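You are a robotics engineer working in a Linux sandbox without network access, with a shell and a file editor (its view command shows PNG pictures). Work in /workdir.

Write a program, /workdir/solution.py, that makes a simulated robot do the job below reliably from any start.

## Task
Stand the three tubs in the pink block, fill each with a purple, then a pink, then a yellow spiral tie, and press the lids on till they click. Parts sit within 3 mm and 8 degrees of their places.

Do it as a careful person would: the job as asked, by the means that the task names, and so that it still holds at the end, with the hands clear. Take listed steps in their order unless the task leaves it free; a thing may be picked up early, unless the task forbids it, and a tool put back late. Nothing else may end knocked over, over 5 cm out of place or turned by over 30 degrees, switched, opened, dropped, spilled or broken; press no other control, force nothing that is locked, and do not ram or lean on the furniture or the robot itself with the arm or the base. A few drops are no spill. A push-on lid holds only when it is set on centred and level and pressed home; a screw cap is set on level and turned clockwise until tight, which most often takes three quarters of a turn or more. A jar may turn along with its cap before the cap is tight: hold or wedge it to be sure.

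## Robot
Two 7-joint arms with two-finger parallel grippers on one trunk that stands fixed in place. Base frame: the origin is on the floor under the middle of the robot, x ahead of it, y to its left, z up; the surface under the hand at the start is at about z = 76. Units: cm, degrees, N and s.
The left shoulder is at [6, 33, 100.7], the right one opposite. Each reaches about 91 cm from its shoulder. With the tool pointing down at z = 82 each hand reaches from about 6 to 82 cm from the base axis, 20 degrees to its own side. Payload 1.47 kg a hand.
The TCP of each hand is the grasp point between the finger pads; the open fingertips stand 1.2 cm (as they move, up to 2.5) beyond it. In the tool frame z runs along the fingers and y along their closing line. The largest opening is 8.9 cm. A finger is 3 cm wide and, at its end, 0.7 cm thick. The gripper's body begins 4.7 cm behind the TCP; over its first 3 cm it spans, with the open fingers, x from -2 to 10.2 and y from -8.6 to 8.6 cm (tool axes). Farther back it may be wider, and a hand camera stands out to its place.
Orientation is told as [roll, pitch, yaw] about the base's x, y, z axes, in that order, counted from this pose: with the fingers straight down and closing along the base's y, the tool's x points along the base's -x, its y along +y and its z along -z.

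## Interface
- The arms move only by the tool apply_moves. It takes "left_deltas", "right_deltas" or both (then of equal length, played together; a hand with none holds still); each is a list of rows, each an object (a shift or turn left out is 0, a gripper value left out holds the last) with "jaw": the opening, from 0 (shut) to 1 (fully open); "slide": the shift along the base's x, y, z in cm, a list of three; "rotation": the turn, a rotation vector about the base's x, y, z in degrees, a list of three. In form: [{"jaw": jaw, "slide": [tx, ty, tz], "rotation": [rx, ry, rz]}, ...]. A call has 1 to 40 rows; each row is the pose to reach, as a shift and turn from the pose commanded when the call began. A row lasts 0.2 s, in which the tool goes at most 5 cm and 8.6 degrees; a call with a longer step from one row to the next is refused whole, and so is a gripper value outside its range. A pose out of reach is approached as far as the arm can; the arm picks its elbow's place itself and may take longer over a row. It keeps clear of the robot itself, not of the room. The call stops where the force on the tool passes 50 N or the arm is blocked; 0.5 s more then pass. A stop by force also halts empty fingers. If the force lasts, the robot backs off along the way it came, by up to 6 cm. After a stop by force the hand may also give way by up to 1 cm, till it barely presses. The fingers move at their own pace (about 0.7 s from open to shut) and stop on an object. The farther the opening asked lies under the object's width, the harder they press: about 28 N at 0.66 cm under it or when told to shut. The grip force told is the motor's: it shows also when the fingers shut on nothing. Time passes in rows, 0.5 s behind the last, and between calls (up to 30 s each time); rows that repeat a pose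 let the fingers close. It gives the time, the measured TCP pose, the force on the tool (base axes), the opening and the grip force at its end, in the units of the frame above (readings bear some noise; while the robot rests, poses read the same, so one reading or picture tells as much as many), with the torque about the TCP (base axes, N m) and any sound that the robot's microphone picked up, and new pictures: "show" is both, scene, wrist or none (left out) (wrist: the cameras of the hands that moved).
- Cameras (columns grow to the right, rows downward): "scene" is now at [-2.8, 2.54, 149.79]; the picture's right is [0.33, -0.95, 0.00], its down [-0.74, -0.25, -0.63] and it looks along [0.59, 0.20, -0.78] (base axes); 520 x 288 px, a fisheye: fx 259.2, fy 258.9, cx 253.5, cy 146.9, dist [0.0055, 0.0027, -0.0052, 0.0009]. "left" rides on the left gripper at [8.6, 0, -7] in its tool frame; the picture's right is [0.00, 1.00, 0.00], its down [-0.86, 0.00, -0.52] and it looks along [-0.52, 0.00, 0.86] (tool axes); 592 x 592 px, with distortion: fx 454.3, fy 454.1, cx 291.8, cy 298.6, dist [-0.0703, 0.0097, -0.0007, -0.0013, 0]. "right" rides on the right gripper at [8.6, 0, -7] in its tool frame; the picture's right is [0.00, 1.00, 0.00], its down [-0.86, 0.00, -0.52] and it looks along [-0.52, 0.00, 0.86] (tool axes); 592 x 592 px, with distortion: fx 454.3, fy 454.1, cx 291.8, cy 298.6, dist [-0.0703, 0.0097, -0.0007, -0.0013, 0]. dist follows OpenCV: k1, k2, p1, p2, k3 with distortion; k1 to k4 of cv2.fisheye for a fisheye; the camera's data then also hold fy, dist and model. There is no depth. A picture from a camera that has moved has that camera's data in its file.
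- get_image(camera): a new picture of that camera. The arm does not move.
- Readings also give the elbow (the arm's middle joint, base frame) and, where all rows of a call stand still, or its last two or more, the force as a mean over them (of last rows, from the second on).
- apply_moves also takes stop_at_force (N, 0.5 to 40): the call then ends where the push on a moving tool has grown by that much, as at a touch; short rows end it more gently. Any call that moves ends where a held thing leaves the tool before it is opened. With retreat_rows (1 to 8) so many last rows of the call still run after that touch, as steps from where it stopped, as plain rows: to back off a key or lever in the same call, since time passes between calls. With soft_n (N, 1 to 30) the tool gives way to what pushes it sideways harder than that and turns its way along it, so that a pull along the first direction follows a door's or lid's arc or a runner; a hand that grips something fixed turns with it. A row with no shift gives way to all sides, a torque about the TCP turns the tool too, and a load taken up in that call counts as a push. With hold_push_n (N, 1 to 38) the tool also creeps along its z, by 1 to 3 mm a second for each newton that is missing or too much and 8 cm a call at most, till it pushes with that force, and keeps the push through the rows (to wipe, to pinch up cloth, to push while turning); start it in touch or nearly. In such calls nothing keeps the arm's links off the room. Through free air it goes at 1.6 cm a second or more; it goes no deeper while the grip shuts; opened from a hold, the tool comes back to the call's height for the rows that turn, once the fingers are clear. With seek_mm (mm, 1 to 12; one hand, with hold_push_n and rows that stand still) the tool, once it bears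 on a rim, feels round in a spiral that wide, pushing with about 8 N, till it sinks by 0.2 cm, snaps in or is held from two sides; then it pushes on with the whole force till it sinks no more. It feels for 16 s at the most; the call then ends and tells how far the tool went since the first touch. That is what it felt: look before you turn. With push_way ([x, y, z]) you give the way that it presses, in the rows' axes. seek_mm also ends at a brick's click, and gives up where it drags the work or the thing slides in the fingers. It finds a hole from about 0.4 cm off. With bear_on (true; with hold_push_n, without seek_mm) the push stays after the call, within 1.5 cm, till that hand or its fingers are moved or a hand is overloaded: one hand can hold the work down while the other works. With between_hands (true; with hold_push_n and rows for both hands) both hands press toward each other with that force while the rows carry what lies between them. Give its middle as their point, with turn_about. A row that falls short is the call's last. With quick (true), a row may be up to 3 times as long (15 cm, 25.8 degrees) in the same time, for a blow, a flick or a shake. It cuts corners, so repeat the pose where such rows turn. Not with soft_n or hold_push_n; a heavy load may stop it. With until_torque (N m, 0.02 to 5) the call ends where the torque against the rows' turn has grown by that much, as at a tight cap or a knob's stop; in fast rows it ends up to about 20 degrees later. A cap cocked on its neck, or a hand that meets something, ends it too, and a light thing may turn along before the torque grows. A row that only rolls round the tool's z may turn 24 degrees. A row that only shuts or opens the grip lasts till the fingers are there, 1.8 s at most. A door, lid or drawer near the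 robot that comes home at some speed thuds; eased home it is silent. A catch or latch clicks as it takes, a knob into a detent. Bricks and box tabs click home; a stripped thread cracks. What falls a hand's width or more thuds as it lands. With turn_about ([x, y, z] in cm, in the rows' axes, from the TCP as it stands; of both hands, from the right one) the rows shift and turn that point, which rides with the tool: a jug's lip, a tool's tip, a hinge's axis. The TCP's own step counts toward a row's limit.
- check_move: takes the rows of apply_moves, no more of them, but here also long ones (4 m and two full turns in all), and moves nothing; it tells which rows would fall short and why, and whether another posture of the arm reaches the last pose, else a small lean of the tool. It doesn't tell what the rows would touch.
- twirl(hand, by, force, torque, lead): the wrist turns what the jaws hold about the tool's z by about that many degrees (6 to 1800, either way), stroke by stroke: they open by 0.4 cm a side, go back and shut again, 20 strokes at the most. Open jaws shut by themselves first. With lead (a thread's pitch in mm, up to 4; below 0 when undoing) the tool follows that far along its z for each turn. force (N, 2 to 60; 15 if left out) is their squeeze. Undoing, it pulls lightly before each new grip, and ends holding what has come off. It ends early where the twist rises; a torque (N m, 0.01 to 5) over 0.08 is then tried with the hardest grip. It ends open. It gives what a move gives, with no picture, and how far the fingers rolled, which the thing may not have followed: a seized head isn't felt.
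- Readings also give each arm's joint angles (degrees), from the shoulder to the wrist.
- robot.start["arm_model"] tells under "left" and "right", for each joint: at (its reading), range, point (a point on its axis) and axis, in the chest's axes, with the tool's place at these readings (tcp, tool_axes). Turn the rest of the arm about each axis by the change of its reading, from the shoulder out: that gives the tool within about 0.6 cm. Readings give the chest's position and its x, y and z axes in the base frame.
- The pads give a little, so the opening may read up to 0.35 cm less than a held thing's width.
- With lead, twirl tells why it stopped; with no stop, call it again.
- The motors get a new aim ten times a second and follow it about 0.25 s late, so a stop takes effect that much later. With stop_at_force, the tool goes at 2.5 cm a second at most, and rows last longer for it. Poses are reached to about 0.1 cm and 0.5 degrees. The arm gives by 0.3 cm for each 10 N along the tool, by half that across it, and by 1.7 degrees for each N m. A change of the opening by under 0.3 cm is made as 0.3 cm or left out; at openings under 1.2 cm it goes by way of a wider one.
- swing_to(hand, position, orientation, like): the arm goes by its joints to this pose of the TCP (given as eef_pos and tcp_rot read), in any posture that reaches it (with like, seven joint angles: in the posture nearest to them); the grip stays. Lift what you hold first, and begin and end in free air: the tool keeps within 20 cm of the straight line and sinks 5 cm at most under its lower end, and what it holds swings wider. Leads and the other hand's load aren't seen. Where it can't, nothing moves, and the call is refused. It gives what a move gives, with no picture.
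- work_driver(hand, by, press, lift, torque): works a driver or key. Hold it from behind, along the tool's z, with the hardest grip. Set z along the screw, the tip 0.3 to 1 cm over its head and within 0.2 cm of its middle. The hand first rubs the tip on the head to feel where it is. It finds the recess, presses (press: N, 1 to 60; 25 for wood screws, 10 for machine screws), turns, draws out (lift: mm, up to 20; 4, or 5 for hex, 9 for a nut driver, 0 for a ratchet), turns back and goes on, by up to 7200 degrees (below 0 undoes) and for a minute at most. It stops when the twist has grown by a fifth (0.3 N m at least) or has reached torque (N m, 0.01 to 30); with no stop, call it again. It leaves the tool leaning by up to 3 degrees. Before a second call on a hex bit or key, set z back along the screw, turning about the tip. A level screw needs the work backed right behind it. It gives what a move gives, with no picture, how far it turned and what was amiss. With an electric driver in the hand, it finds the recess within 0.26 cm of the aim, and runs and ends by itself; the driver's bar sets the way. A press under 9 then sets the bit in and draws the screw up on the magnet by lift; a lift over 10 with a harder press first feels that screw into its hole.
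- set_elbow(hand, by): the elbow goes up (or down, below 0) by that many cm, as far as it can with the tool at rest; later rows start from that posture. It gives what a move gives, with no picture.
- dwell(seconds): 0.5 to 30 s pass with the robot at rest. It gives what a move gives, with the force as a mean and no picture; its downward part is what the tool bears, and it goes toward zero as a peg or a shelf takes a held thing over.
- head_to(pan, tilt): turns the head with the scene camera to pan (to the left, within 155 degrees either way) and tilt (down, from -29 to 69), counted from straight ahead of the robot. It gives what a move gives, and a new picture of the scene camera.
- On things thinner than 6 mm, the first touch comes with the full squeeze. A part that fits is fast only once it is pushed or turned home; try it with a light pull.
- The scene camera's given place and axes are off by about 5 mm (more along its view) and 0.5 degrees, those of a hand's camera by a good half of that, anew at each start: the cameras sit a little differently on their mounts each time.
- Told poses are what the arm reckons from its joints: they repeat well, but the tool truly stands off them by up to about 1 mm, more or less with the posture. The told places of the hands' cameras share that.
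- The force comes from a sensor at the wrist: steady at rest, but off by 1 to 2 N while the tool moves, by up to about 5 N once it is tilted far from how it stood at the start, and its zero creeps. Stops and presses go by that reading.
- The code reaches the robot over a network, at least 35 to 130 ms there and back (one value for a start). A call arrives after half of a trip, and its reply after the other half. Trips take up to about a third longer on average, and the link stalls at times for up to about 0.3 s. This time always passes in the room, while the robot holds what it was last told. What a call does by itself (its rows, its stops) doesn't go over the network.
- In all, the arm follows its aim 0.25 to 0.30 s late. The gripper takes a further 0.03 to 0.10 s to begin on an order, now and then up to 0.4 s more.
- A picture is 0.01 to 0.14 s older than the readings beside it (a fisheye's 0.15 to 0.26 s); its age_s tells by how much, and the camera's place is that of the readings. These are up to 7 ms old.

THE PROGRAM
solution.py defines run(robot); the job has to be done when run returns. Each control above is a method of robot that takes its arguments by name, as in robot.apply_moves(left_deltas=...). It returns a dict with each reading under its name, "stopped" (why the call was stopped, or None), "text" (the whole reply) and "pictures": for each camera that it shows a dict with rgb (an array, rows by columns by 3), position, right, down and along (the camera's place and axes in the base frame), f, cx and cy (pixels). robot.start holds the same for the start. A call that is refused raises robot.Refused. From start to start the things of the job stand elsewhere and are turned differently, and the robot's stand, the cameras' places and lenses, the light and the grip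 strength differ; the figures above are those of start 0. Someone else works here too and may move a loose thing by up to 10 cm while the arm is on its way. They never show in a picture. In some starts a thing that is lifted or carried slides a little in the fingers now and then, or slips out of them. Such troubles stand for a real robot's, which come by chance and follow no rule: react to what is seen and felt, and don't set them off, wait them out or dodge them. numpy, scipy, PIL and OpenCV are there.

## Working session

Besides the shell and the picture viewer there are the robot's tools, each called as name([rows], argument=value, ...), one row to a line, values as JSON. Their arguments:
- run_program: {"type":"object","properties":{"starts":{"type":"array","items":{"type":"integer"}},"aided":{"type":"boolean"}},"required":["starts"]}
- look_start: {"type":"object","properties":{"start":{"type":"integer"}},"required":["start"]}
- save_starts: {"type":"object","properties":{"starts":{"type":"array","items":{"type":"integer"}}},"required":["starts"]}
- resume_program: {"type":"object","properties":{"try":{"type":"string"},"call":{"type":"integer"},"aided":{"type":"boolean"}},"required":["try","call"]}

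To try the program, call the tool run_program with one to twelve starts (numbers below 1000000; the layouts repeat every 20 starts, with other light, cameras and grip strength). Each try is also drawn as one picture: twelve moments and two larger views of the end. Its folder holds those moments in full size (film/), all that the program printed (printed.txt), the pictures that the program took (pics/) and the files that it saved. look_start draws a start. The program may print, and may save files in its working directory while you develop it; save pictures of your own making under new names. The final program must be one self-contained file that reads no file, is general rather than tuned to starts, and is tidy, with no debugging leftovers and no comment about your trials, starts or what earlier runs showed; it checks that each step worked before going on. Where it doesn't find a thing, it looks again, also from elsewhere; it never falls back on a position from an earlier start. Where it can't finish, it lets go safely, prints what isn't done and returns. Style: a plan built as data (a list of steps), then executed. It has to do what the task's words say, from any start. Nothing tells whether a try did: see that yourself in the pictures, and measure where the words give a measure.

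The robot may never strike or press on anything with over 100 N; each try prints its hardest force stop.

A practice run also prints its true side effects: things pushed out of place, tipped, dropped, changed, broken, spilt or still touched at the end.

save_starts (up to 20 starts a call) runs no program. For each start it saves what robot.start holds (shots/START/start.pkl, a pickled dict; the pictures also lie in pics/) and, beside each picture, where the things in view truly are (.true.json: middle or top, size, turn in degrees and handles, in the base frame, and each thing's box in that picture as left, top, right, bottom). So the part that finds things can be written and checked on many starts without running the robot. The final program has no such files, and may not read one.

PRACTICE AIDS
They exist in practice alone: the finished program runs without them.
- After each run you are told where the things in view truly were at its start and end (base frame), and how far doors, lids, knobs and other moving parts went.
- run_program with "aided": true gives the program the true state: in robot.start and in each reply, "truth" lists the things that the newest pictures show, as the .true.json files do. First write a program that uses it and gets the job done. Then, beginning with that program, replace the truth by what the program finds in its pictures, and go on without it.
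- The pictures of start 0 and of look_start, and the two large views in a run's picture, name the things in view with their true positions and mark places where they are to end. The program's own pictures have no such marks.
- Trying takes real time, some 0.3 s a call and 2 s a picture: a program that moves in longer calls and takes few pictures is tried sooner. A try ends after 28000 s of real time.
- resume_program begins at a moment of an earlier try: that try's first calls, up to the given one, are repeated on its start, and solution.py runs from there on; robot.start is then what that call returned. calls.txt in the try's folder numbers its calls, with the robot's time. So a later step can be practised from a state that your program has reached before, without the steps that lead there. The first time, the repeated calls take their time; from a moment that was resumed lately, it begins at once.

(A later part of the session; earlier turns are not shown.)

```bash
cd /workdir && wc -l src/*.py && cat build.sh && cat src/a_head.py
```

```text
  204 src/a_head.py
  414 src/b_vision.py
  333 src/c_world.py
  505 src/d_job.py
   65 src/z_debug.py
 1521 total
#!/bin/bash
cd /workdir; cat src/a_head.py src/b_vision.py src/c_world.py src/d_job.py > lib.py; cp lib.py solution.py
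[ "$1" = final ] || cat src/z_debug.py >> solution.py
python3 -c "import solution"
"""Builds the spiral tie display: three tubs in the block, three ties in each, lids pressed on.

Lengths are in cm, angles in degrees and forces in N, in the base frame unless said otherwise.
"""
from contextlib import suppress
from dataclasses import dataclass, field
from itertools import cycle, product

import cv2
import numpy as np
from scipy.ndimage import gaussian_filter, gaussian_filter1d, maximum_filter
from scipy.optimize import least_squares
from scipy.signal import fftconvolve
from scipy.spatial.transform import Rotation


@dataclass(frozen=True)
class Kind:
    """The size of a sort of part and how it is handled."""
    radius: float
    height: float
    opening: float       # the fingers fit round it at this opening
    grip: float          # the opening asked to hold it
    grip_height: float   # of the fingertips over its underside
    push_opening: float  # the fingertips bear on its top at this opening
    least_score: float   # it counts as seen from this agreement with a picture on


TUB = Kind(2.35, 3.6, opening=5.9, grip=4.22, grip_height=1.75, push_opening=3.9, least_score=0.3)
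LID = Kind(2.68, 1.25, opening=6.5, grip=5.0, grip_height=0.2, push_opening=2.4, least_score=0.45)
TIE = Kind(1.82, 0.92, opening=4.6, grip=3.22, grip_height=0.1, push_opening=0.0, least_score=0.18)

# The things on the table.
TABLE = 76.0
BLOCK_LENGTH, BLOCK_WIDTH, BLOCK_TOP = 24.4, 8.4, TABLE + 2.0
SOCKETS = ("right", "middle", "left")
SOCKET_PITCH, SOCKET_RADIUS, SOCKET_FLOOR = 7.8, 2.43, TABLE + 0.6
TUB_WALL, TUB_FLOOR, RIM_TOP = 0.2, 0.4, SOCKET_FLOOR + TUB.height
LID_BEVEL, LID_TOP = 0.11, RIM_TOP + 0.42
TIE_RING, TIE_COIL = 1.36, 0.46
BASIN_FLOOR, BASIN_TOP = TABLE + 0.42, TABLE + 6.0
BASIN_FLOOR_RADIUS, BASIN_MOUTH_RADIUS, BASIN_RADIUS = 8.7, 10.4, 11.5
CARD_WIDTH, CARD_DEPTH, CARD_HEIGHT = 42.0, 19.3, 26.5
COLOURS = ("purple", "pink", "yellow")
# For each colour: its hue, how far that may be off, and its least saturation.
HUES = {"purple": (266, 32, 0.22), "pink": (336, 34, 0.2), "yellow": (52, 28, 0.25), "blue": (197, 20, 0.3)}

# The hands, in the tool frame.
FULL_OPENING = 8.88
CAMERA_PLACE = np.array([8.58, 0.0, -7.04])
CAMERA_AXES = np.array([[0, 1, 0], [-0.8562, 0, -0.5166], [-0.5166, 0, 0.8562]]).T
# Straight edges of a finger's outline, from the middle of its pad's tip: (from, to, samples).
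FINGER_EDGES = (
    ((-1.52, 0.015, -0.6), (-1.52, 0.015, -3.1), 12),
    ((1.05, 0.004, -0.193), (-1.05, 0.004, -0.193), 10),
    ((1.5, 0.56, -0.244), (1.5, 0.32, -0.244), 4),
    ((1.57, 0.688, -1.4), (1.57, 0.688, -0.5), 6),
    ((0.757, 1.387, -3.0), (0.757, 1.387, -1.3), 8),
)
# Boxes round a finger and its links, from the same point: (low corner, high corner).
FINGER_BOXES = (
    ((-1.6, 0.0, -4.2), (1.6, 0.7, 0.0)),
    ((-0.8, 0.7, -4.2), (0.8, 1.4, -0.8)),
    ((-1.6, 0.3, -5.4), (1.6, 1.9, -3.9)),
    ((-1.6, 1.0, -7.5), (1.6, 4.3, -4.9)),
)
# Boxes round the gripper's body, its camera and the wrist, from the TCP.
BODY_BOXES = (
    ((-2.0, -5.5, -8.0), (2.0, 5.5, -4.7)),
    ((2.0, -2.2, -10.0), (10.3, 2.2, -4.7)),
    ((-6.0, -3.0, -13.0), (-2.0, 3.0, -7.5)),
    ((-4.5, -5.0, -30.0), (4.5, 5.0, -10.0)),
)
UP = np.array([0.0, 0.0, 1.0])

REACH = 69.0              # how far from its shoulder a hand works with ease, seen from above
HOVER = 8.0               # a part gets its first close look from this far above the grip
DRAG = 3.5                # a part that cannot be gripped where it lies is dragged this far
TIE_RUBS = (4, 8, 12)     # the forces with which a tie that is askew in its tub is rubbed down
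LID_PRESSES = (30, 38)    # the forces with which a lid is pressed till it clicks
ROLL_PITCHES = (-30, 45)  # between these the hand's camera and wrist keep off the table
ROLL_LENGTH = 2.8         # a part that has been tipped up is rolled on this far
ATTEMPTS = 8

# Hand poses (x, y, z, roll, pitch, yaw) from which the table is surveyed, and where a hand waits.
LOOKOUTS = {
    "right": ((54, -14, 108, 0, 0, 0), (32, -14, 112, 0, 0, 0)),
    "left": ((38, 48, 112, 0, 0, 40), (55, 42, 108, 0, 0, 25), (48, 18, 111, 0, 0, 0), (30, 16, 110, 0, 0, 0)),
}
# Each further survey is made from other places; y and yaw count away from the other arm.
LOOKOUT_SHIFTS = ((0, 0, 0, 0, 0, 0), (-4, 7, -5, 0, 0, 20), (-2, -7, -3, 0, 0, 0))
# A part that went missing is sought at these shifts from the hand, along the block's axes.
SEARCH_SHIFTS = ((0, 0, 0), (-10, 0, 0), (-5, -15, 0), (-5, 15, 0), (-20, 0, 0))
RESTS = {"right": (32, -50, 112, 0, 0, -55), "left": (32, 52, 112, 0, 0, 55)}


# ------------------------------------------------------------------------------------ geometry

def unit(vector):
    return vector / np.maximum(np.linalg.norm(vector, axis=-1, keepdims=True), 1e-9)


def at_height(point, z):
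    return np.array([point[0], point[1], z], float)


def apart(a, b):
    """The distance of two points, seen from above."""
    return np.hypot(a[0] - b[0], a[1] - b[1])


def bearing(vector):
    return float(np.degrees(np.arctan2(vector[1], vector[0])))


def turn(axis, angle):
    return Rotation.from_rotvec(np.asarray(axis, float) * angle, degrees=True).as_matrix()


def spokes(count, axis=UP):
    """Unit vectors spread evenly round an axis."""
    first = unit(np.cross([0.0, 1.0, 0.0] if abs(axis[1]) < 0.9 else UP, axis))
    angles = np.linspace(0, 2 * np.pi, count, endpoint=False)[:, None]
    return np.cos(angles) * first + np.sin(angles) * np.cross(axis, first)


def tip_reach(opening):
    """How far the fingertips stand beyond the TCP; their links swing them out as they shut."""
    return float(np.sqrt(5.5 ** 2 - (opening / 2 - 0.9) ** 2) - 3.0)


def on_fingers(points, opening):
    """Points given from a pad's tip, as they lie on the two fingers in the tool frame."""
    points = np.asarray(points, float) + [0, opening / 2, tip_reach(opening)]
    return [points * [1, side, 1] for side in (-1, 1)]


def box_points(low, high, spacing):
    ticks = [np.linspace(a, b, int(np.ceil((b - a) / spacing)) + 1) for a, b in zip(low, high)]
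    return np.stack(np.meshgrid(*ticks), -1).reshape(-1, 3)


@dataclass(eq=False)
class Part:
    """A tub, a lid or a tie (named by its colour), with its middle and its upward axis."""
    name: str
    centre: np.ndarray
    score: float = 1.0
    axis: np.ndarray = field(default_factory=UP.copy)

    @property
    def kind(self):
        return {"tub": TUB, "lid": LID}.get(self.name, TIE)

    @property
    def certainty(self):
        return self.score / self.kind.least_score

    @property
    def underside(self):
        return self.centre[2] - self.kind.height / 2

    @property
    def tilt(self):
        return float(np.degrees(np.arccos(np.clip(self.axis[2], -1, 1))))

    def hull(self, margin=0.0):
        """Points round the part's top and bottom."""
        ring = self.centre + (self.kind.radius + margin) * spokes(16, self.axis)
        return np.concatenate([ring + end * self.kind.height / 2 * self.axis for end in (-1, 1)])

    def clashes(self, other):
        """Whether two sightings are too close to be of two parts; ties of two colours may overlap."""
        overlap = 2.6 if self.kind is other.kind and self.name != other.name else 0.8
        return apart(self.centre, other.centre) < self.kind.radius + other.kind.radius - overlap


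@dataclass
class Block:
    """The middle of the block's top and the bearing of its short side."""
    top: np.ndarray
    yaw: float
    score: float = 0.0

    def socket(self, name):
        return self.top + turn(UP, self.yaw)[:, 1] * SOCKET_PITCH * (SOCKETS.index(name) - 1)

    def outline(self):
        """Points on the edges of the top face, and the way off that face at each."""
        points, outward = [], []
        for side in (-1, 1):
            for t in np.linspace(-0.48, 0.48, 60):
                points.append([side * BLOCK_WIDTH / 2, t * BLOCK_LENGTH, 0])
                outward.append([side, 0, 0])
            for t in np.linspace(-0.45, 0.45, 28):
                points.append([t * BLOCK_WIDTH, side * BLOCK_LENGTH / 2, 0])
                outward.append([0, side, 0])
        for row in (-1, 0, 1):
            points.extend(spokes(36) * SOCKET_RADIUS + [0, row * SOCKET_PITCH, 0])
            outward.extend(-spokes(36))
        axes = turn(UP, self.yaw)
        return np.array(points) @ axes.T + self.top, np.array(outward) @ axes.T
```

```bash
cd /workdir && cat src/d_job.py
```

```text
# -------------------------------------------------------------------------------------- the job

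class Job:
    def __init__(self, robot):
        self.scene = Scene()
        self.arms = [Arm(robot, "right"), Arm(robot, "left")]
        self.arm = self.arms[0]  # the one at work
        self.lookout_shifts = cycle(LOOKOUT_SHIFTS)
        self.failed_grips = []
        self.tumbled = False  # whether a tub or lid has been picked up but has not reached its seat

    # Getting about.

    def room(self, poses, points, apart_from=None):
        cloud = np.concatenate([points @ tool_axes(pose).T + pose[:3] for pose in poses])
        return self.scene.gaps(cloud, apart_from).min()

    def bypass(self, arm, goal):
        """The pose by way of which a load passes over the fewest things that it could fall on."""
        start, end, block = at_height(arm.aim, BASIN_FLOOR), at_height(goal, BASIN_FLOOR), self.scene.block

        def cost(via):
            total = 30 * max(0, (via - block.top) @ turn(UP, block.yaw)[:, 0], apart(via, arm.shoulder) - REACH)
            for a, b in ((start, via), (via, end)):
                gaps = self.scene.gaps(np.linspace(a, b, 25)) - arm.load.kind.radius
                total += apart(a, b) * (1 + 5 * np.clip(1 - gaps, 0, 3).mean())
            return total

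        via = min((start + end) / 2 + box_points((-16, -16, 0), (16, 16, 0), 2), key=cost)
        share = apart(start, via) / (apart(start, via) + apart(via, end) + 1e-6)
        yaws = arm.yaws(via)
        return np.r_[via, 0, 0, np.clip(arm.aim[5] + share * (goal[5] - arm.aim[5]), yaws.min(), yaws.max())]

    def route(self, arm, goal):
        """The lowest plain way to a pose that keeps the hand clear, if need be round the block's front."""
        block = self.scene.block
        if block is None:
            return [raised_to(arm.aim, goal[2]), goal]
        points = hand_points(arm.reading("opening") if arm.load else FULL_OPENING)
        points = np.concatenate([points, arm.load.hull()]) if arm.load else points
        forward, routes = turn(UP, block.yaw)[:, 0], []
        direct = [self.bypass(arm, goal)] if arm.load else []
        detour = [shifted(pose, -max(0.0, (pose[:3] - block.top) @ forward + BLOCK_WIDTH) * forward)
                  for pose in (arm.aim, goal)]
        lowest = (max if arm.load else min)(arm.aim[2], goal[2])
        for z, vias in product(np.arange(lowest, TABLE + 38, 1.0), (direct, detour)):
            path = [raised_to(pose, z) for pose in (arm.aim, *vias, goal)]
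            poses = [pose for pose in arm.steps(path, 3, 15) if pose[2] > z - 0.01]
            routes.append((self.room(poses, points), path + [goal]))
            if routes[-1][0] > 1.5:
                break
        return max(routes, key=lambda route: route[0])[1]

    def rest(self, arm):
        pose = np.array(RESTS[arm.side], float)
        if np.abs(arm.aim - pose).max() > 5:
            arm.move(self.route(arm, pose), pace=4.8)

    def use(self, arm):
        """Makes this the arm at work; the other one goes out of the way."""
        for other in self.arms:
            if other is not arm:
                self.rest(other)
        self.arm = arm
        arm.straighten()

    def travel(self, goal, opening=None):
        arm = self.arm
        arm.move(self.route(arm, goal), pace=2.5 if arm.load else 4.8, opening=opening, pause=1)

    # Finding things.

    def survey(self):
        """Looks over the whole table with both hands."""
        shift, views = np.array(next(self.lookout_shifts), float), []
        for arm in self.arms:
            self.use(arm)
            pictures = []
            for pose in LOOKOUTS[arm.side]:
                self.travel(pose + shift * [1, arm.sign, 1, 1, 1, arm.sign], FULL_OPENING)
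                pictures.append(arm.picture())
            if not arm.mount.any():
                raw = [View(*picture, arm.mount, arm.balance) for picture in pictures]
                arm.mount, arm.balance = calibrate(raw), white_balance(raw)
            views += [View(*picture, arm.mount, arm.balance) for picture in pictures]
        self.scene.card = spot_card(views) or self.scene.card
        for view in views:
            self.scene.note_basins(view)
        if not self.scene.note_block(*views):
            raise Trouble("the pink block is not in sight")
        self.scene.note_parts(*views)

    def refresh(self, *views):
        """Notes the loose parts, unless a tumbled one could pass for an upright one."""
        if not self.tumbled:
            self.scene.note_parts(*views)

    def stock(self, name):
        """The clearest loose parts of that name, as many as are still wanted, and how many are missing."""
        wanted = len(SOCKETS) - sum(each == name for each, _ in self.scene.fitted)
        parts = [part for part in self.scene.loose if part.name == name
                 and any(apart(part.centre, arm.shoulder) < REACH + 8 for arm in self.arms)]
        parts = sorted(parts, key=lambda each: -each.score)[:wanted]
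        return parts, wanted - len(parts)

    def choose(self, name):
        """A part of that name that lies on the block, or else the rightmost one."""
        parts, missing = self.stock(name)
        if missing:
            self.survey()
            parts, _ = self.stock(name)
        if not parts:
            raise Trouble("none is in sight")
        return min(parts, key=lambda part: (part.underside < BLOCK_TOP - 0.5, part.centre[1]))

    def find_again(self, view, part):
        """A part as a closer view shows it, or as it was if something stands in the line of sight."""
        self.scene.note_basins(view)
        self.scene.loose.remove(part)
        for each in self.scene.note_parts(view):
            if each.name == part.name and apart(each.centre, part.centre) < 1.2:
                return each
        sighting = locate(view, part)
        if sighting.certainty > 1.4:
            part = sighting
        elif self.scene.gaps(part.centre + np.outer(range(4, 10), unit(view.eye - part.centre))).min() > 1.5:
            raise Trouble("it is no longer where it was seen")
        self.scene.loose.append(part)
        return part

    # Picking up and laying down.

    def grip_poses(self, part, ample, offsets=(0.0,)):
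        """The poses for holding a part where it is: first those with ample room that are square to the block."""
        kind, options = part.kind, []
        points = hand_points(kind.opening)
        middle = at_height(part.centre, part.underside + kind.grip_height + tip_reach(2 * kind.radius))
        for yaw, offset in product(self.arm.yaws(middle), offsets):
            pose = np.r_[middle + offset * turn(UP, yaw)[:, 0], 0, 0, yaw]
            failures = sum(apart(pose, each) < 1.5 and abs(yaw - each[5]) < 12 for each in self.failed_grips)
            merit = min(self.room([pose], points, middle), ample) - 0.002 * abs(yaw - self.scene.block.yaw)
            options.append((merit + min(merit, 0.2) - 1.2 * abs(offset) - 0.5 * failures, pose))
        return [pose for _, pose in sorted(options, key=lambda option: -option[0])]

    def reachable_grip(self, arm, part):
        self.use(arm)
        for pose in self.grip_poses(part, 1.2, (0.0, -0.5, 0.5))[:40:2]:
            if arm.can_follow(self.route(arm, lifted(pose, HOVER)) + [pose]):
                return pose
        return None

    def stance(self, part, tips, openings):
        """The way a part leans or has more room, and a pose on that side with the fingertips at that height."""
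        low, options = at_height(part.centre, tips - 0.5), []
        rays = spokes(36) if abs(part.axis[2]) > 0.9 else np.outer((1, -1), unit(part.axis * [1, 1, 0]))
        way = max(rays, key=lambda ray: self.scene.gaps(np.linspace(low, low + DRAG * ray, 4), low).sum())
        middle = at_height(part.centre, tips + tip_reach(min(openings)))
        points = np.concatenate([hand_points(opening) for opening in openings])
        for yaw, offset in product(self.arm.yaws(middle), np.arange(0, 1.8, 0.25)):
            pose = np.r_[middle + offset * way, 0, 0, yaw]
            merit = 3 * min(self.room([pose], points, middle), 0.15) - 0.4 * offset
            options.append((merit - 0.01 * abs((yaw - bearing(way) + 90) % 180 - 90) - 0.001 * abs(yaw), pose))
        return way, max(options, key=lambda option: option[0])[1]

    def loosen(self, part):
        """Drags a part with the fingertips to where it has more room."""
        arm, kind = self.arm, part.kind
        way, pose = self.stance(part, part.underside + kind.height, [kind.push_opening])
        self.travel(lifted(pose, 5), kind.push_opening)
        if arm.move([lifted(pose, -0.6)], pace=0.4, touch=2.5) and arm.aim[2] < pose[2] + 2:
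            arm.wipe([DRAG * way], 2.5)

    def salvage(self, part):
        """Grips a part that lies askew across its slope, if it is there, and lays it on the table the right way up."""
        arm, kind = self.arm, part.kind
        floor = BASIN_FLOOR if self.scene.in_basin(part.centre) else TABLE
        _, pose = self.stance(part, max(part.centre[2] - 1, floor + 0.2), [kind.grip, kind.opening + 0.8])
        self.travel(lifted(pose, 5), kind.opening + 0.8)
        arm.lower(pose)
        arm.set_fingers(kind.grip)
        if not kind.grip + 0.15 < arm.reading("opening") < 2 * kind.radius + 0.3:
            return arm.set_fingers(kind.opening)
        axes = tool_axes(pose)
        arm.load = Part(part.name, (part.centre - pose[:3]) @ axes * [1, 0, 1], axis=part.axis @ axes)
        arm.move([lifted(arm.aim, 3)], pace=0.4)
        if part.tilt > 135:
            self.roll_over([kind.height / 2] + [kind.radius] * (kind is TUB))
        elif part.tilt > 60 and kind is TUB:
            self.roll_over([kind.radius])
        else:
            self.set_down()
        raise Trouble("it lay askew")

    def close_in(self, part, pose):
        """Lowers the fingers round a part by sight; gives the part as last seen, and whether they got there."""
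        arm, offset = self.arm, pose[:3] - part.centre
        self.travel(lifted(pose, HOVER), part.kind.opening)
        for above in (2.8, 0.0):
            view = arm.look()
            part = self.find_again(view, part)
            pose[:2] = (arm.pose()[:3] + part.centre + offset - view.tcp)[:2]
            if self.scene.gaps(part.centre[None], part.centre)[0] < part.kind.radius - 0.45:
                return part, False
            if arm.move([raised_to(pose, arm.aim[2]), lifted(pose, above)], pace=0.5, pause=1, touch=4):
                if arm.aim[2] > pose[2] + 0.3:
                    return part, False
                arm.move([lifted(arm.aim, 0.15)])
        return part, True

    def pick(self, part, pose):
        """Grips a part and lifts it a little; one that cannot be gripped is loosened for the next attempt."""
        arm, kind, offset = self.arm, part.kind, part.centre - pose[:3]
        part, reached = self.close_in(part, pose)
        if reached:
            arm.set_fingers(kind.grip)
        if not reached or abs(arm.reading("opening") - 2 * kind.radius) > 0.26:
            self.failed_grips.append(pose)
            arm.set_fingers(kind.opening)
            self.loosen(part)
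            raise Trouble("it could not be gripped where it lay")
        self.scene.loose.remove(part)
        self.tumbled = kind is not TIE
        arm.load = Part(part.name, at_height(offset, part.centre[2] - arm.pose()[2]) @ tool_axes(pose))
        arm.move([lifted(arm.aim, 1.5)], pace=0.75)

    def holding_pose(self, target):
        """The pose that puts the load in the target's place."""
        return carrying(self.arm.load.centre, np.r_[target.centre, self.grip_poses(target, 0.35)[0][3:]])

    def free_spots(self):
        """Places on the table before the block: first the empty ones that both hands reach."""
        middle = at_height(self.scene.block.top, TABLE)

        def merit(spot):
            overreach = max(0, *(apart(spot, arm.shoulder) - REACH + 4 for arm in self.arms))
            room = self.scene.gaps(spot[None])[0]
            return min(room, 7) - 0.03 * apart(spot, middle) - overreach - 20 * self.scene.in_basin(spot)

        return sorted(middle + box_points((-24, -18, 0), (-8, 14, 0), 1.5), key=merit, reverse=True)

    def set_down(self):
        """Lays the load on the table."""
        arm = self.arm
        part = Part(arm.load.name, self.free_spots()[0] + arm.load.kind.height / 2 * UP)
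        pose = self.holding_pose(part)
        self.travel(lifted(pose, 3))
        arm.lower(lifted(pose, -1))
        arm.release()
        arm.move([lifted(pose, 5)], pace=1.5)
        return part

    def rolling_place(self):
        """A spot and a yaw at which the hand has the room to lean both ways, and does not lean on the arm."""
        arm, points = self.arm, hand_points(LID.opening)
        for spot in self.free_spots():
            for yaw in arm.yaws(spot)[28::-2]:
                swing = [carrying(2 * UP, np.r_[spot + turn(UP, yaw) @ [-back, 0, 1.4], 0, pitch, yaw])
                         for back, pitch in ((0, ROLL_PITCHES[0]), (ROLL_LENGTH, 0), (0, ROLL_PITCHES[1]))]
                if self.room(swing, points) > 0.5 and arm.can_follow([lifted(swing[1], 8), *swing]):
                    return spot, yaw
        raise Trouble("there is no room to turn it over")

    def roll_over(self, heights):
        """Lays the load on the table, tips it up and rolls it on: a tub to its next face, a lid to its other one.

        This is done once for each of the heights at which its middle will lie.
        """
        arm, name, kind = self.arm, self.arm.load.name, self.arm.load.kind
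        arm.straighten()
        spot, yaw = self.rolling_place()

        def holding(middle, height, pitch, back=0.0):
            return carrying(middle, np.r_[spot + turn(UP, yaw) @ [-back, 0, height], 0, pitch, yaw])

        self.travel(holding(arm.load.centre, 5, 0))
        arm.lower(holding(arm.load.centre, 0, 0))
        arm.release()
        for height in heights:
            # Only a corner of the leaning pads gets down to a flat part.
            middle = np.array([max(0, 2.45 - 2 * height), 0, tip_reach(2 * kind.radius) - 0.4])
            start, end = holding(middle, height, ROLL_PITCHES[0]), holding(middle, 4.5, ROLL_PITCHES[1], ROLL_LENGTH)
            arm.move([lifted(arm.aim, 0.8), lifted(start, 0.8)], pace=1.0, pause=1)
            arm.lower(start)
            arm.set_fingers(kind.grip)
            arm.load = Part(name, middle)
            arm.move([lifted(start, 2), end], pace=1.0, pause=1)
            arm.lower(lifted(end, -2.5))
            arm.wipe([ROLL_LENGTH * turn(UP, yaw)[:, 0]], 8, lift=0.4)
            arm.release()
        arm.move([lifted(arm.aim, 6), arm.upright_at(spot + 10 * UP)], pace=1.5)

    def fetch(self, part, socket, may_relay=True):
        """Picks a part up with a hand that reaches the socket; the other one may first bring it nearer."""
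        goal = self.scene.block.socket(socket)

        def stretch(arm):
            return max(apart(part.centre, arm.shoulder), apart(goal, arm.shoulder))

        carriers = [arm for arm in sorted(self.arms, key=stretch) if stretch(arm) < REACH]
        helper = min(self.arms, key=lambda arm: apart(part.centre, arm.shoulder))
        for arm in carriers + [helper] * may_relay:
            pose = self.reachable_grip(arm, part)
            if pose is not None:
                self.pick(part, pose)
                if apart(goal, arm.shoulder) > REACH:
                    self.scene.loose.append(self.set_down())
                    self.fetch(self.scene.loose[-1], socket, may_relay=False)
                return
        raise Trouble("it is out of reach")

    # Work at the block.

    def line_up(self, socket, underside):
        """Brings the load over a socket by sight, with its underside at that height."""
        arm, kind = self.arm, self.arm.load.kind
        target = self.scene.seat(arm.load.name, socket)
        if kind is TIE:
            target.centre[2] = underside + kind.height / 2
        pose = self.holding_pose(target)
        self.travel(raised_to(lifted(pose, underside - target.underside + 1.0), RIM_TOP + 3.4))
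        for tolerance in (0.05, 0.07, 0.1, 0.13, 0.17, 0.2):
            view = arm.look()
            held = arm.held(view)
            if held.certainty < 1 or held.tilt > 5:
                raise Trouble("it sits askew in the fingers")
            if not self.scene.note_block(view, cover=held):
                raise Trouble("the block is no longer where it was seen")
            error = self.scene.block.socket(socket) + (underside + kind.height / 2 - BLOCK_TOP) * UP - held.centre
            if np.hypot(*error[:2]) < tolerance and abs(error[2]) < tolerance + 0.1:
                return
            arm.move([shifted(arm.aim, error * [1, 1, 0]), shifted(arm.aim, error)], pace=0.5, pause=1, touch=5)
        raise Trouble("it could not be lined up")

    def deliver(self, socket):
        """Guides a tub or lid onto its seat and lets go; a tie is let go at the tub's mouth."""
        arm, kind = self.arm, self.arm.load.kind
        underside = (BLOCK_TOP if kind is TUB else RIM_TOP) + 0.2
        self.line_up(socket, underside)
        if kind is not TIE:
            start, depth = arm.aim, underside - self.scene.seat(arm.load.name, socket).underside
            for nudge in [np.zeros(3), *0.13 * spokes(4), *0.25 * spokes(6)]:
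                above = shifted(start, nudge)
                arm.move([raised_to(arm.aim, start[2]), above, lifted(above, -depth - 0.3)], pace=0.2, touch=3.5)
                if arm.pose()[2] < start[2] - 0.7:
                    break
            else:
                raise Trouble("it caught on the edge")
        arm.release()

    def inspect(self, name, socket):
        """The part as it is seen at its seat from above; None if it is not there."""
        arm = self.arm
        above = arm.upright_at(at_height(self.scene.block.socket(socket), RIM_TOP + 7))
        arm.move([raised_to(arm.aim, above[2]), above], pace=1.5, pause=1)
        view = arm.look()
        self.scene.note_block(view, cover=self.scene.seat(name, socket) if name == "lid" else None)
        part = locate(view, self.scene.seat(name, socket), with_foot=False)
        return part if part.certainty > 1 else None

    def push(self, part, force, rub=False):
        """Presses on a part with the fingertips, and may rub it; tells how much higher it stood than thought."""
        arm, kind = self.arm, part.kind
        top = arm.upright_at(part.centre + (kind.height / 2 + tip_reach(kind.push_opening)) * UP)
        arm.move([raised_to(top, RIM_TOP + 5)], pace=0.8, opening=kind.push_opening, pause=2)
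        arm.move([lifted(top, -0.4 - 0.07 * force)], pace=0.3, touch=force)
        proud = arm.pose()[2] - top[2]
        if rub:
            arm.wipe([*0.4 * spokes(8), *0.4 * spokes(8), np.zeros(3)], force)
        arm.move([raised_to(arm.aim, RIM_TOP + 5)], pace=1.0)
        arm.set_fingers(kind.opening)
        return proud

    def settle(self, name, socket):
        """Tells whether a part sits in its seat. If it is askew, a tie is rubbed down, a tub or lid taken off."""
        part, seat = self.inspect(name, socket), self.scene.seat(name, socket)
        seen = part is not None and apart(part.centre, seat.centre) < 0.25
        proud = float(not seen) if seat.kind is TUB else self.push(seat, 3)
        for force in TIE_RUBS:
            if seat.kind is TIE and proud > 0.4:
                self.push(seat, force, rub=True)
                proud = self.push(seat, 3)
        if proud > 0.4 and seat.kind is TIE:
            raise Trouble("it lies askew in the tub")
        if proud > 0.4:
            self.salvage(Part(name, seat.centre + UP))
        return (-0.4 if seen else -0.12) < proud <= 0.4

    def upside_down(self, part):
        """Feels with shut fingers whether a tub or lid that stands on an end is hollow on top."""
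        top = self.arm.upright_at(part.centre + (part.kind.height / 2 + tip_reach(0)) * UP)
        self.travel(lifted(top, 2), 0)
        return self.arm.move([lifted(top, -0.5)], pace=0.3, pause=2, touch=3) == (part.kind is TUB)

    def look_down(self, pose):
        """Two views from either side of a pose; none if the arm cannot get there."""
        poses, views = [shifted(pose, tool_axes(pose) @ [2, side, 0]) for side in (-3.5, 3.5)], []
        if self.arm.can_follow(poses):
            for each in poses:
                self.travel(each, FULL_OPENING)
                views.append(self.arm.look())
        return views

    def retrieve(self, name, socket):
        """Seeks a part that went missing near the hand, and tells whether it has ended up in its seat."""
        start, block = raised_to(self.arm.aim, TABLE + 20), self.scene.block
        for shift in SEARCH_SHIFTS:
            views = self.look_down(shifted(start, turn(UP, block.yaw) @ shift))
            self.refresh(*views)
            if not self.stock(name)[1]:
                break
            stray = self.scene.spot_stray(views, name) if views else None
            if stray and apart(stray.centre, block.socket(socket)) > 1.2:
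                if stray.kind is TIE or stray.tilt > 10:
                    self.salvage(stray)
                elif self.upside_down(stray):
                    self.salvage(Part(name, stray.centre, axis=-UP))
                else:
                    self.scene.loose.append(stray)
                    break
            elif (stray or not any(shift) and apart(start, block.socket(socket)) < 7) and self.settle(name, socket):
                return True
        return False

    # The steps of the plan.

    def put_in(self, name, socket):
        _, missing = self.stock(name)
        if not (missing and self.retrieve(name, socket)):
            self.fetch(self.choose(name), socket)
            self.arm.sounds = ""
            self.deliver(socket)
            if not self.settle(name, socket):
                raise Trouble("it did not land in its place")
        self.scene.fitted.append((name, socket))
        self.tumbled = False

    def press_home(self, name, socket):
        for force in LID_PRESSES:
            self.push(self.scene.seat(name, socket), force)
            if "snap" in self.arm.sounds and self.inspect(name, socket):
                return
        raise Trouble("it did not click")

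    def recover(self):
        """Lifts the hand clear, takes a fresh look and lays down what it still holds."""
        arm = self.arm
        arm.move([raised_to(arm.aim, TABLE + 12)], pace=1.5)
        above = raised_to(arm.upright_at(arm.aim[:3]), TABLE + 20)
        arm.move([above], opening=None if arm.load else FULL_OPENING, pause=1)
        view = arm.look()
        self.scene.note_basins(view)
        if self.scene.note_block(view) or self.scene.block:
            if arm.load:
                self.set_down()
            else:
                self.refresh(view)

    def withdraw(self):
        if self.arm.load:
            self.set_down()
        for arm in self.arms:
            self.rest(arm)


@dataclass(frozen=True)
class Step:
    label: str
    action: object
    arguments: tuple = ()
    needs: tuple = ()  # the labels of the steps that have to be done first


def build_plan():
    plan = [Step("look over the table", Job.survey)]
    last = dict.fromkeys(SOCKETS, plan[0].label)
    stages = [[("stand a tub in the {} socket", Job.put_in, "tub")]]
    stages += [[(f"put a {colour} tie in the {{}} tub", Job.put_in, colour)] for colour in COLOURS]
    stages += [[("set a lid on the {} tub", Job.put_in, "lid"), ("press the {} lid home", Job.press_home, "lid")]]
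    for stage, socket in product(stages, SOCKETS):
        for label, action, name in stage:
            plan.append(Step(label.format(socket), action, (name, socket), (last[socket],)))
            last[socket] = plan[-1].label
    return plan + [Step("take the hands clear", Job.withdraw)]


def attempt(job, step, mishaps):
    """Tries a step, with a recovery after each mishap, and tells whether it was done."""
    for _ in range(ATTEMPTS):
        try:
            step.action(job, *step.arguments)
            return True
        except mishaps as mishap:
            print(f"{step.label}: {mishap}")
            with suppress(*mishaps):
                job.recover()
    return False


def run(robot):
    job, plan, done = Job(robot), build_plan(), set()
    for step in plan:
        if done.issuperset(step.needs) and attempt(job, step, (Trouble, robot.Refused)):
            done.add(step.label)
    undone = [step.label for step in plan if step.label not in done]
    print("Not done: " + "; ".join(undone) if undone else "All three tubs are filled and closed.")
```

```bash
cd /workdir && cat src/c_world.py
```

```text
# ------------------------------------------------------------------------- what is on the table

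def clearest(sightings):
    """The sightings that clash with no more certain one."""
    parts = []
    for part in sorted(sightings, key=lambda each: -each.certainty):
        if not any(part.clashes(other) for other in parts):
            parts.append(part)
    return parts


class Scene:
    """What the cameras have shown of the table so far."""

    def __init__(self):
        self.block, self.card, self.basins, self.loose, self.fitted = None, None, [], [], []

    def note_basins(self, view):
        for centre, score in spot_basins(view, Chart(view.tcp - 36, view.tcp + 36, 0.2)):
            known = [each for each in self.basins if apart(each[0], centre) < 1.5 * BASIN_RADIUS]
            if not known or score > known[0][1] - 0.1 or (apart(known[0][0], centre) > 1.5 and score > 0.35):
                self.basins = [each for each in self.basins if apart(each[0], centre) >= 1.5 * BASIN_RADIUS]
                self.basins.append((centre, score))

    def note_block(self, *views, cover=None):
        """Finds the block anew, first of all where it was; None if these views do not show it."""
        covers = [part for part in self.seated() if part.kind is LID] + ([cover] if cover else [])
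        ranked = []
        for view in views:
            known = [fit_block(view, self.block, covers, reaches) for reaches in ((4, 2), (10, 5, 2)) if self.block]
            fresh = spot_blocks(view, Chart(view.tcp - 45, view.tcp + 45, 0.25), covers)
            ranked += [(block.score + 0.05, block) for block in known] + [(block.score, block) for block in fresh]
        score, block = max(ranked, key=lambda each: each[0], default=(0, None))
        if score < 0.07:
            return None
        self.block = block
        return block

    def spot_parts(self, view):
        """The loose parts that a view seems to show."""
        height = view.eye[2] - TABLE
        middle = view.eye + view.axes[:, 2] * height * 0.95
        table = Chart(middle - 0.8 * height, middle + 0.8 * height)
        block = Chart(self.block.top - 16, self.block.top + 16)
        hints = spot_lids(view, table, TABLE) + spot_tubs(view, table, TABLE) + spot_tubs(view, block, BLOCK_TOP)
        for name in COLOURS + ("black",):
            hints += spot_ties(view, table, BASIN_FLOOR, name) + spot_ties(view, block, BLOCK_TOP, name)
        parts = [self.grounded(view, hint) for hint in hints]
        parts = [locate(view, part, 0.4) for part in parts if self.may_be_loose(view, part)]
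        return [part for part in parts if part.certainty > self.doubt(part)]

    def doubt(self, part):
        """How certain a sighting has to be: ties belong in the basins, and the other parts do not."""
        if self.in_basin(part.centre):
            return 0.7 if part.kind is TIE else 1.6
        return 1.2

    def note_parts(self, *views):
        """Replaces what was known of the loose parts by what these views show, and returns that."""
        def outdated(old):
            return any(old.name == new.name and old.clashes(new) for new in found) or any(
                apart(old.centre, view.eye) < 0.8 * (view.eye[2] - TABLE) and view.seen(old.hull(0.8)).all()
                for view in views)

        found = clearest([part for view in views for part in self.spot_parts(view)])
        self.loose = clearest(found + [old for old in self.loose if not outdated(old)])
        return [part for part in found if part in self.loose]

    def spot_stray(self, views, name):
        """A part under the hand, in any attitude, that is neither loose nor fitted as far as is known; or None."""
        middle = np.mean([view.tcp for view in views], 0)
        strays = (self.stray_ties if name in COLOURS else self.tumbled_parts)(views, name, middle)
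        strays = [part for part in strays if self.card_gap(np.linspace(views[0].eye, part.centre, 40)).min() > 0.5]
        return max(strays, key=lambda part: part.score, default=None)

    def stray_ties(self, views, name, middle):
        hidden = [part.hull(0.3) for part in self.loose + self.seated() if part.name == name]
        if name == "pink":
            for point in self.block.outline()[0]:
                depth = BLOCK_TOP - TABLE if self.block_gap(at_height(point, TABLE)) > -0.1 else 0
                hidden.append(point + box_points((-0.3, -0.3, -depth), (0.3, 0.3, 0), 2))
        return spot_patches(views, Chart(middle - 13, middle + 13), name, hidden)

    def tumbled_parts(self, views, name, middle):
        """Scatters poses of a tub or lid over the table, and varies the best of them ever more finely."""
        kind, dice = Part(name, middle).kind, np.random.default_rng(0)
        centres = at_height(middle, BLOCK_TOP + 0.5) + dice.uniform(-1, 1, (250000, 3)) * [12, 12, 2.5]
        axes = unit(dice.normal(size=centres.shape))
        for spread, keep in np.geomspace((0.6, 6000), (0.05, 40), 14):
            centres, axes = self.at_rest(kind, centres, axes)
            score = np.mean([outline_agreement(view, kind, centres, axes, 5 * spread) for view in views], 0)
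            score += 0.08 * self.in_the_open(kind, centres)
            best = np.argsort(-score)[:int(keep)].repeat(10)
            steps = dice.normal(size=(2, len(best), 3)) * np.resize(np.linspace(0, spread, 10), (len(best), 1))
            centres, axes = centres[best] + steps[0], unit(axes[best] + steps[1] / 2)
        part = Part(name, centres[0], score.max(), axes[0] * np.copysign(1, axes[0, 2]))
        if part.certainty < 0.8:
            return []
        return [part if part.tilt > 10 else locate(views[0], self.grounded(views[0], part), 1.0)]

    def in_the_open(self, kind, centres):
        """At which of these places a part has nothing to lean on, and no other edges about it."""
        return (self.gaps(centres * [1, 1, 0] + TABLE * UP) > kind.radius + 0.2) & ~self.in_basin(centres.T)

    def at_rest(self, kind, centres, axes):
        """Those poses that are inside nothing, as they would rest: in the open, on an end or on the side."""
        free = self.in_the_open(kind, centres)
        axes = np.where(free[:, None], np.where(np.abs(axes[:, 2:]) > 0.8, UP, unit(axes * [1, 1, 0])), axes)
        lowest = TABLE + kind.radius * np.hypot(*axes.T[:2]) + kind.height / 2 * np.abs(axes[:, 2])
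        centres = np.c_[centres[:, :2], np.where(free, lowest, np.maximum(lowest, centres[:, 2]))]
        possible = self.gaps(centres) > kind.height / 2 - 0.4
        return centres[possible], axes[possible]

    def grounded(self, view, part):
        """A part, moved along the line of sight till it rests on the block, a basin's floor or the table."""
        sight = part.centre - view.eye
        on_block, in_basin, on_table = (view.eye + sight * (floor + part.kind.height / 2 - view.eye[2]) / sight[2]
                                        for floor in (BLOCK_TOP, BASIN_FLOOR, TABLE))
        if self.block_gap(at_height(on_block, TABLE)) < 0:
            return Part(part.name, on_block)
        return Part(part.name, in_basin if self.in_basin(in_basin) else on_table)

    def may_be_loose(self, view, part):
        """False for what is half hidden, fitted already, an empty socket or only printed on the leaflet."""
        radius = part.kind.radius
        sight = part.centre + part.kind.height / 2 * UP - view.eye
        behind = view.eye + sight * (BLOCK_TOP - view.eye[2]) / sight[2]
        return (view.seen(part.hull()).mean() > 0.8
                and all(apart(part.centre, seated.centre) > TUB.radius + radius - 0.8 for seated in self.seated())
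                and all(apart(behind, self.block.socket(socket)) > 1.3 for socket in SOCKETS)
                and (part.underside > BLOCK_TOP - 0.1 or self.block_gap(at_height(part.centre, TABLE)) > radius - 0.6)
                and self.card_gap(np.linspace(view.eye, part.centre, 40)).min() > 0)

    def in_basin(self, point):
        return np.any([apart(centre, point) < BASIN_MOUTH_RADIUS for centre, _ in self.basins], 0)

    def seat(self, name, socket):
        """A part as it is to sit at that socket."""
        if name == "tub":
            z = SOCKET_FLOOR + TUB.height / 2
        elif name == "lid":
            z = LID_TOP - LID.height / 2
        else:
            z = SOCKET_FLOOR + TUB_FLOOR + TIE.height * (COLOURS.index(name) + 0.5)
        return Part(name, self.block.socket(socket) + (z - BLOCK_TOP) * UP)

    def seated(self):
        return [self.seat(name, socket) for name, socket in self.fitted]

    def block_gap(self, points):
        local = (points - self.block.top) @ turn(UP, self.block.yaw)
        beyond = np.stack([np.abs(local[..., 0]) - BLOCK_WIDTH / 2,
                           np.abs(local[..., 1]) - BLOCK_LENGTH / 2, local[..., 2]])
        return beyond.max(0)

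    def card_gap(self, points):
        if self.card is None:
            return np.full(len(points), np.inf)
        x, y, z = ((points - self.card[0]) @ turn(UP, self.card[1])).T
        normal = unit(np.array([CARD_HEIGHT, CARD_DEPTH / 2]))
        off_face = (np.abs(x - CARD_DEPTH / 2) - CARD_DEPTH / 2) * normal[0] + z * normal[1]
        return np.maximum.reduce([off_face, np.abs(y) - CARD_WIDTH / 2, z - CARD_HEIGHT])

    def gaps(self, points, apart_from=None):
        """The distance of each point from the nearest thing that stands on the table."""
        z = points[:, 2]
        gaps = [self.block_gap(points) + 1.0 * (z > BLOCK_TOP + 0.3), self.card_gap(points) - 0.5]
        for centre, _ in self.basins:
            radius = np.hypot(*(points[:, :2] - centre).T)
            inner = np.interp(z, [BASIN_FLOOR, BASIN_FLOOR + 1, BASIN_TOP],
                              [BASIN_FLOOR_RADIUS, BASIN_FLOOR_RADIUS + 0.6, BASIN_MOUTH_RADIUS])
            gaps.append(np.maximum.reduce([inner - radius, radius - BASIN_RADIUS - 0.3, z - BASIN_TOP]))
        for part in self.loose + self.seated():
            if apart_from is None or apart(part.centre, apart_from) > 0.5:
                radius = np.hypot(*(points - part.centre)[:, :2].T)
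                gaps.append(np.maximum(radius - part.kind.radius, z - part.hull()[:, 2].max()))
        return np.min(gaps, 0)


# ------------------------------------------------------------------------------------- the arms

class Trouble(Exception):
    """A step did not go as meant; it may be tried again."""


def tool_axes(pose):
    return Rotation.from_euler("xyz", pose[3:], degrees=True).as_matrix() * [-1, 1, -1]


def shifted(pose, by):
    return pose + np.r_[by, 0, 0, 0]


def lifted(pose, by):
    return shifted(pose, by * UP)


def raised_to(pose, z):
    return lifted(pose, max(0.0, z - pose[2]))


def carrying(point, pose):
    """The pose, turned like this one, that has a point of the tool frame in this one's place."""
    return shifted(pose, -tool_axes(pose) @ point)


def hand_points(opening):
    """Points that fill the hand, in the tool frame."""
    fingers = np.concatenate([box_points(low, high, 1.1) for low, high in FINGER_BOXES])
    return np.concatenate(on_fingers(fingers, opening) + [box_points(*box, 3.0) for box in BODY_BOXES])


class Arm:
    """One arm with its camera. Poses are (x, y, z, roll, pitch, yaw); the yaw is not wrapped."""

    def __init__(self, robot, side):
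        self.robot, self.side, self.reply = robot, side, robot.start
        self.sign = 1 if side == "left" else -1
        self.shoulder = np.add(robot.start["arm_model"][side]["point"][0], robot.start["chest position"])
        self.mount, self.balance = np.zeros(6), np.ones(3)
        self.aim = np.r_[self.reading("eef_pos"), self.reading("tcp_rot")].astype(float)
        self.load = None  # the held part, in the tool frame
        self.sounds = ""

    def reading(self, name):
        return self.reply[f"{self.side}_{name}"]

    def pose(self):
        pose = np.r_[self.reading("eef_pos"), self.reading("tcp_rot")].astype(float)
        pose[5] = self.aim[5] + (pose[5] - self.aim[5] + 180) % 360 - 180
        return pose

    def yaws(self, point):
        """The yaws that the wrist allows over a point: the camera cannot face the shoulder."""
        return bearing(point - self.shoulder) + np.arange(14, 216, 4) * self.sign

    def upright_at(self, point):
        """The pose at a point with the fingers straight down and the present yaw."""
        return np.r_[point, 0, 0, self.aim[5]]

    def row(self, pose):
        rotation = Rotation.from_matrix(tool_axes(pose) @ tool_axes(self.aim).T)
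        return {"slide": (pose - self.aim)[:3].tolist(), "rotation": rotation.as_rotvec(degrees=True).tolist()}

    def steps(self, path, pace, swing=8.0):
        """The poses along a path from the present aim, at most pace and swing apart."""
        poses = [self.aim]
        for goal in path:
            change = goal - poses[-1]
            count = int(np.ceil(max(np.linalg.norm(change[:3]) / pace, np.abs(change[3:]).sum() / swing)))
            poses.extend(np.linspace(poses[-1], goal, count + 1)[1:])
        return poses[1:] or poses

    def can_follow(self, path):
        rows = [self.row(pose) for pose in self.steps(path, 25, 60)]
        return "fall short" not in self.robot.check_move(**{f"{self.side}_deltas": rows})["text"]

    def move(self, path, pace=4.0, opening=None, pause=0, touch=None):
        """Follows a path. With touch, it ends at that force, and the result tells whether it did."""
        poses = self.steps(path, pace)
        poses += poses[-1:] * pause
        jaw = {} if opening is None else {"jaw": min(1.0, opening / FULL_OPENING)}
        options = {"stop_at_force": touch} if touch else {}
        for first in range(0, len(poses), 40):
            leg = poses[first:first + 40]
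            options[f"{self.side}_deltas"] = [dict(self.row(pose), **jaw) for pose in leg]
            self.reply = self.robot.apply_moves(**options)
            self.sounds += str(self.reply.get("heard", ""))
            stopped = self.reply["stopped"]
            self.aim = leg[len(leg) // 2] if stopped else leg[-1]
            error = np.abs(self.pose() - self.aim)
            astray = not touch and (error[:3].max() > 0.6 or error[3:].max() > 3)
            if stopped or astray:
                self.aim = self.pose()
            let_go = "held thing left" in (stopped or "")
            if self.load and (let_go or self.reading("opening") < self.load.kind.grip + 0.12):
                self.load = None
                raise Trouble("it slipped out of the fingers")
            if let_go:
                return self.move(poses[-1:], pace, opening, pause, touch)
            if stopped and touch:
                return True
            if stopped or astray:
                raise Trouble(stopped or f"the {self.side} hand fell short")
        return False

    def wipe(self, shifts, force, lift=2.0):
        """Slides the hand through level shifts while it keeps pressing down, and lifts it off."""
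        rows = [self.row(pose) for pose in self.steps([shifted(self.aim, by) for by in shifts], 0.2)]
        self.robot.apply_moves(hold_push_n=force, push_way=[0, 0, -1], **{f"{self.side}_deltas": rows})
        rows = [{"slide": [0, 0, share * lift]} for share in (0.25, 1, 1)]
        self.reply = self.robot.apply_moves(**{f"{self.side}_deltas": rows})
        self.aim = self.pose()

    def straighten(self):
        """Puts the elbow back over the line from shoulder to hand if it has wandered off."""
        joints = self.reading("joint angles")
        if max(abs(joints[2]), abs(joints[4])) < 22:
            return
        pose = raised_to(self.upright_at(self.aim[:3]), TABLE + 16)
        out = bearing(pose[:3] - self.shoulder)
        like = [-self.sign * out, 10, 0, joints[3], 0, 170 - joints[3], self.sign * (pose[5] - out) - 180]
        with suppress(Trouble):
            self.move([pose])
        with suppress(self.robot.Refused):
            self.reply = self.robot.swing_to(hand=self.side, position=pose[:3].tolist(),
                                             orientation=pose[3:].tolist(), like=list(map(float, like)))
            self.aim = pose

    def set_fingers(self, opening):
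        self.move([], opening=opening, pause=1)

    def picture(self):
        return self.robot.get_image(camera=self.side)["pictures"][self.side], self.reading("opening")

    def look(self):
        return View(*self.picture(), self.mount, self.balance)

    def held(self, view):
        """The load as the view shows it, in the base frame."""
        return locate_held(view, Part(self.load.name, view.from_tool(self.load.centre), axis=-view.tool[:, 2]))

    def release(self):
        opening = max(self.load.kind.opening - 0.2, self.reading("opening") + 0.6)
        self.load = None
        self.set_fingers(opening)

    def lower(self, pose):
        """Goes down to a pose, or till something touches, and eases off."""
        if self.move([pose], pace=0.3, touch=3):
            self.move([lifted(self.aim, 0.12)])
```

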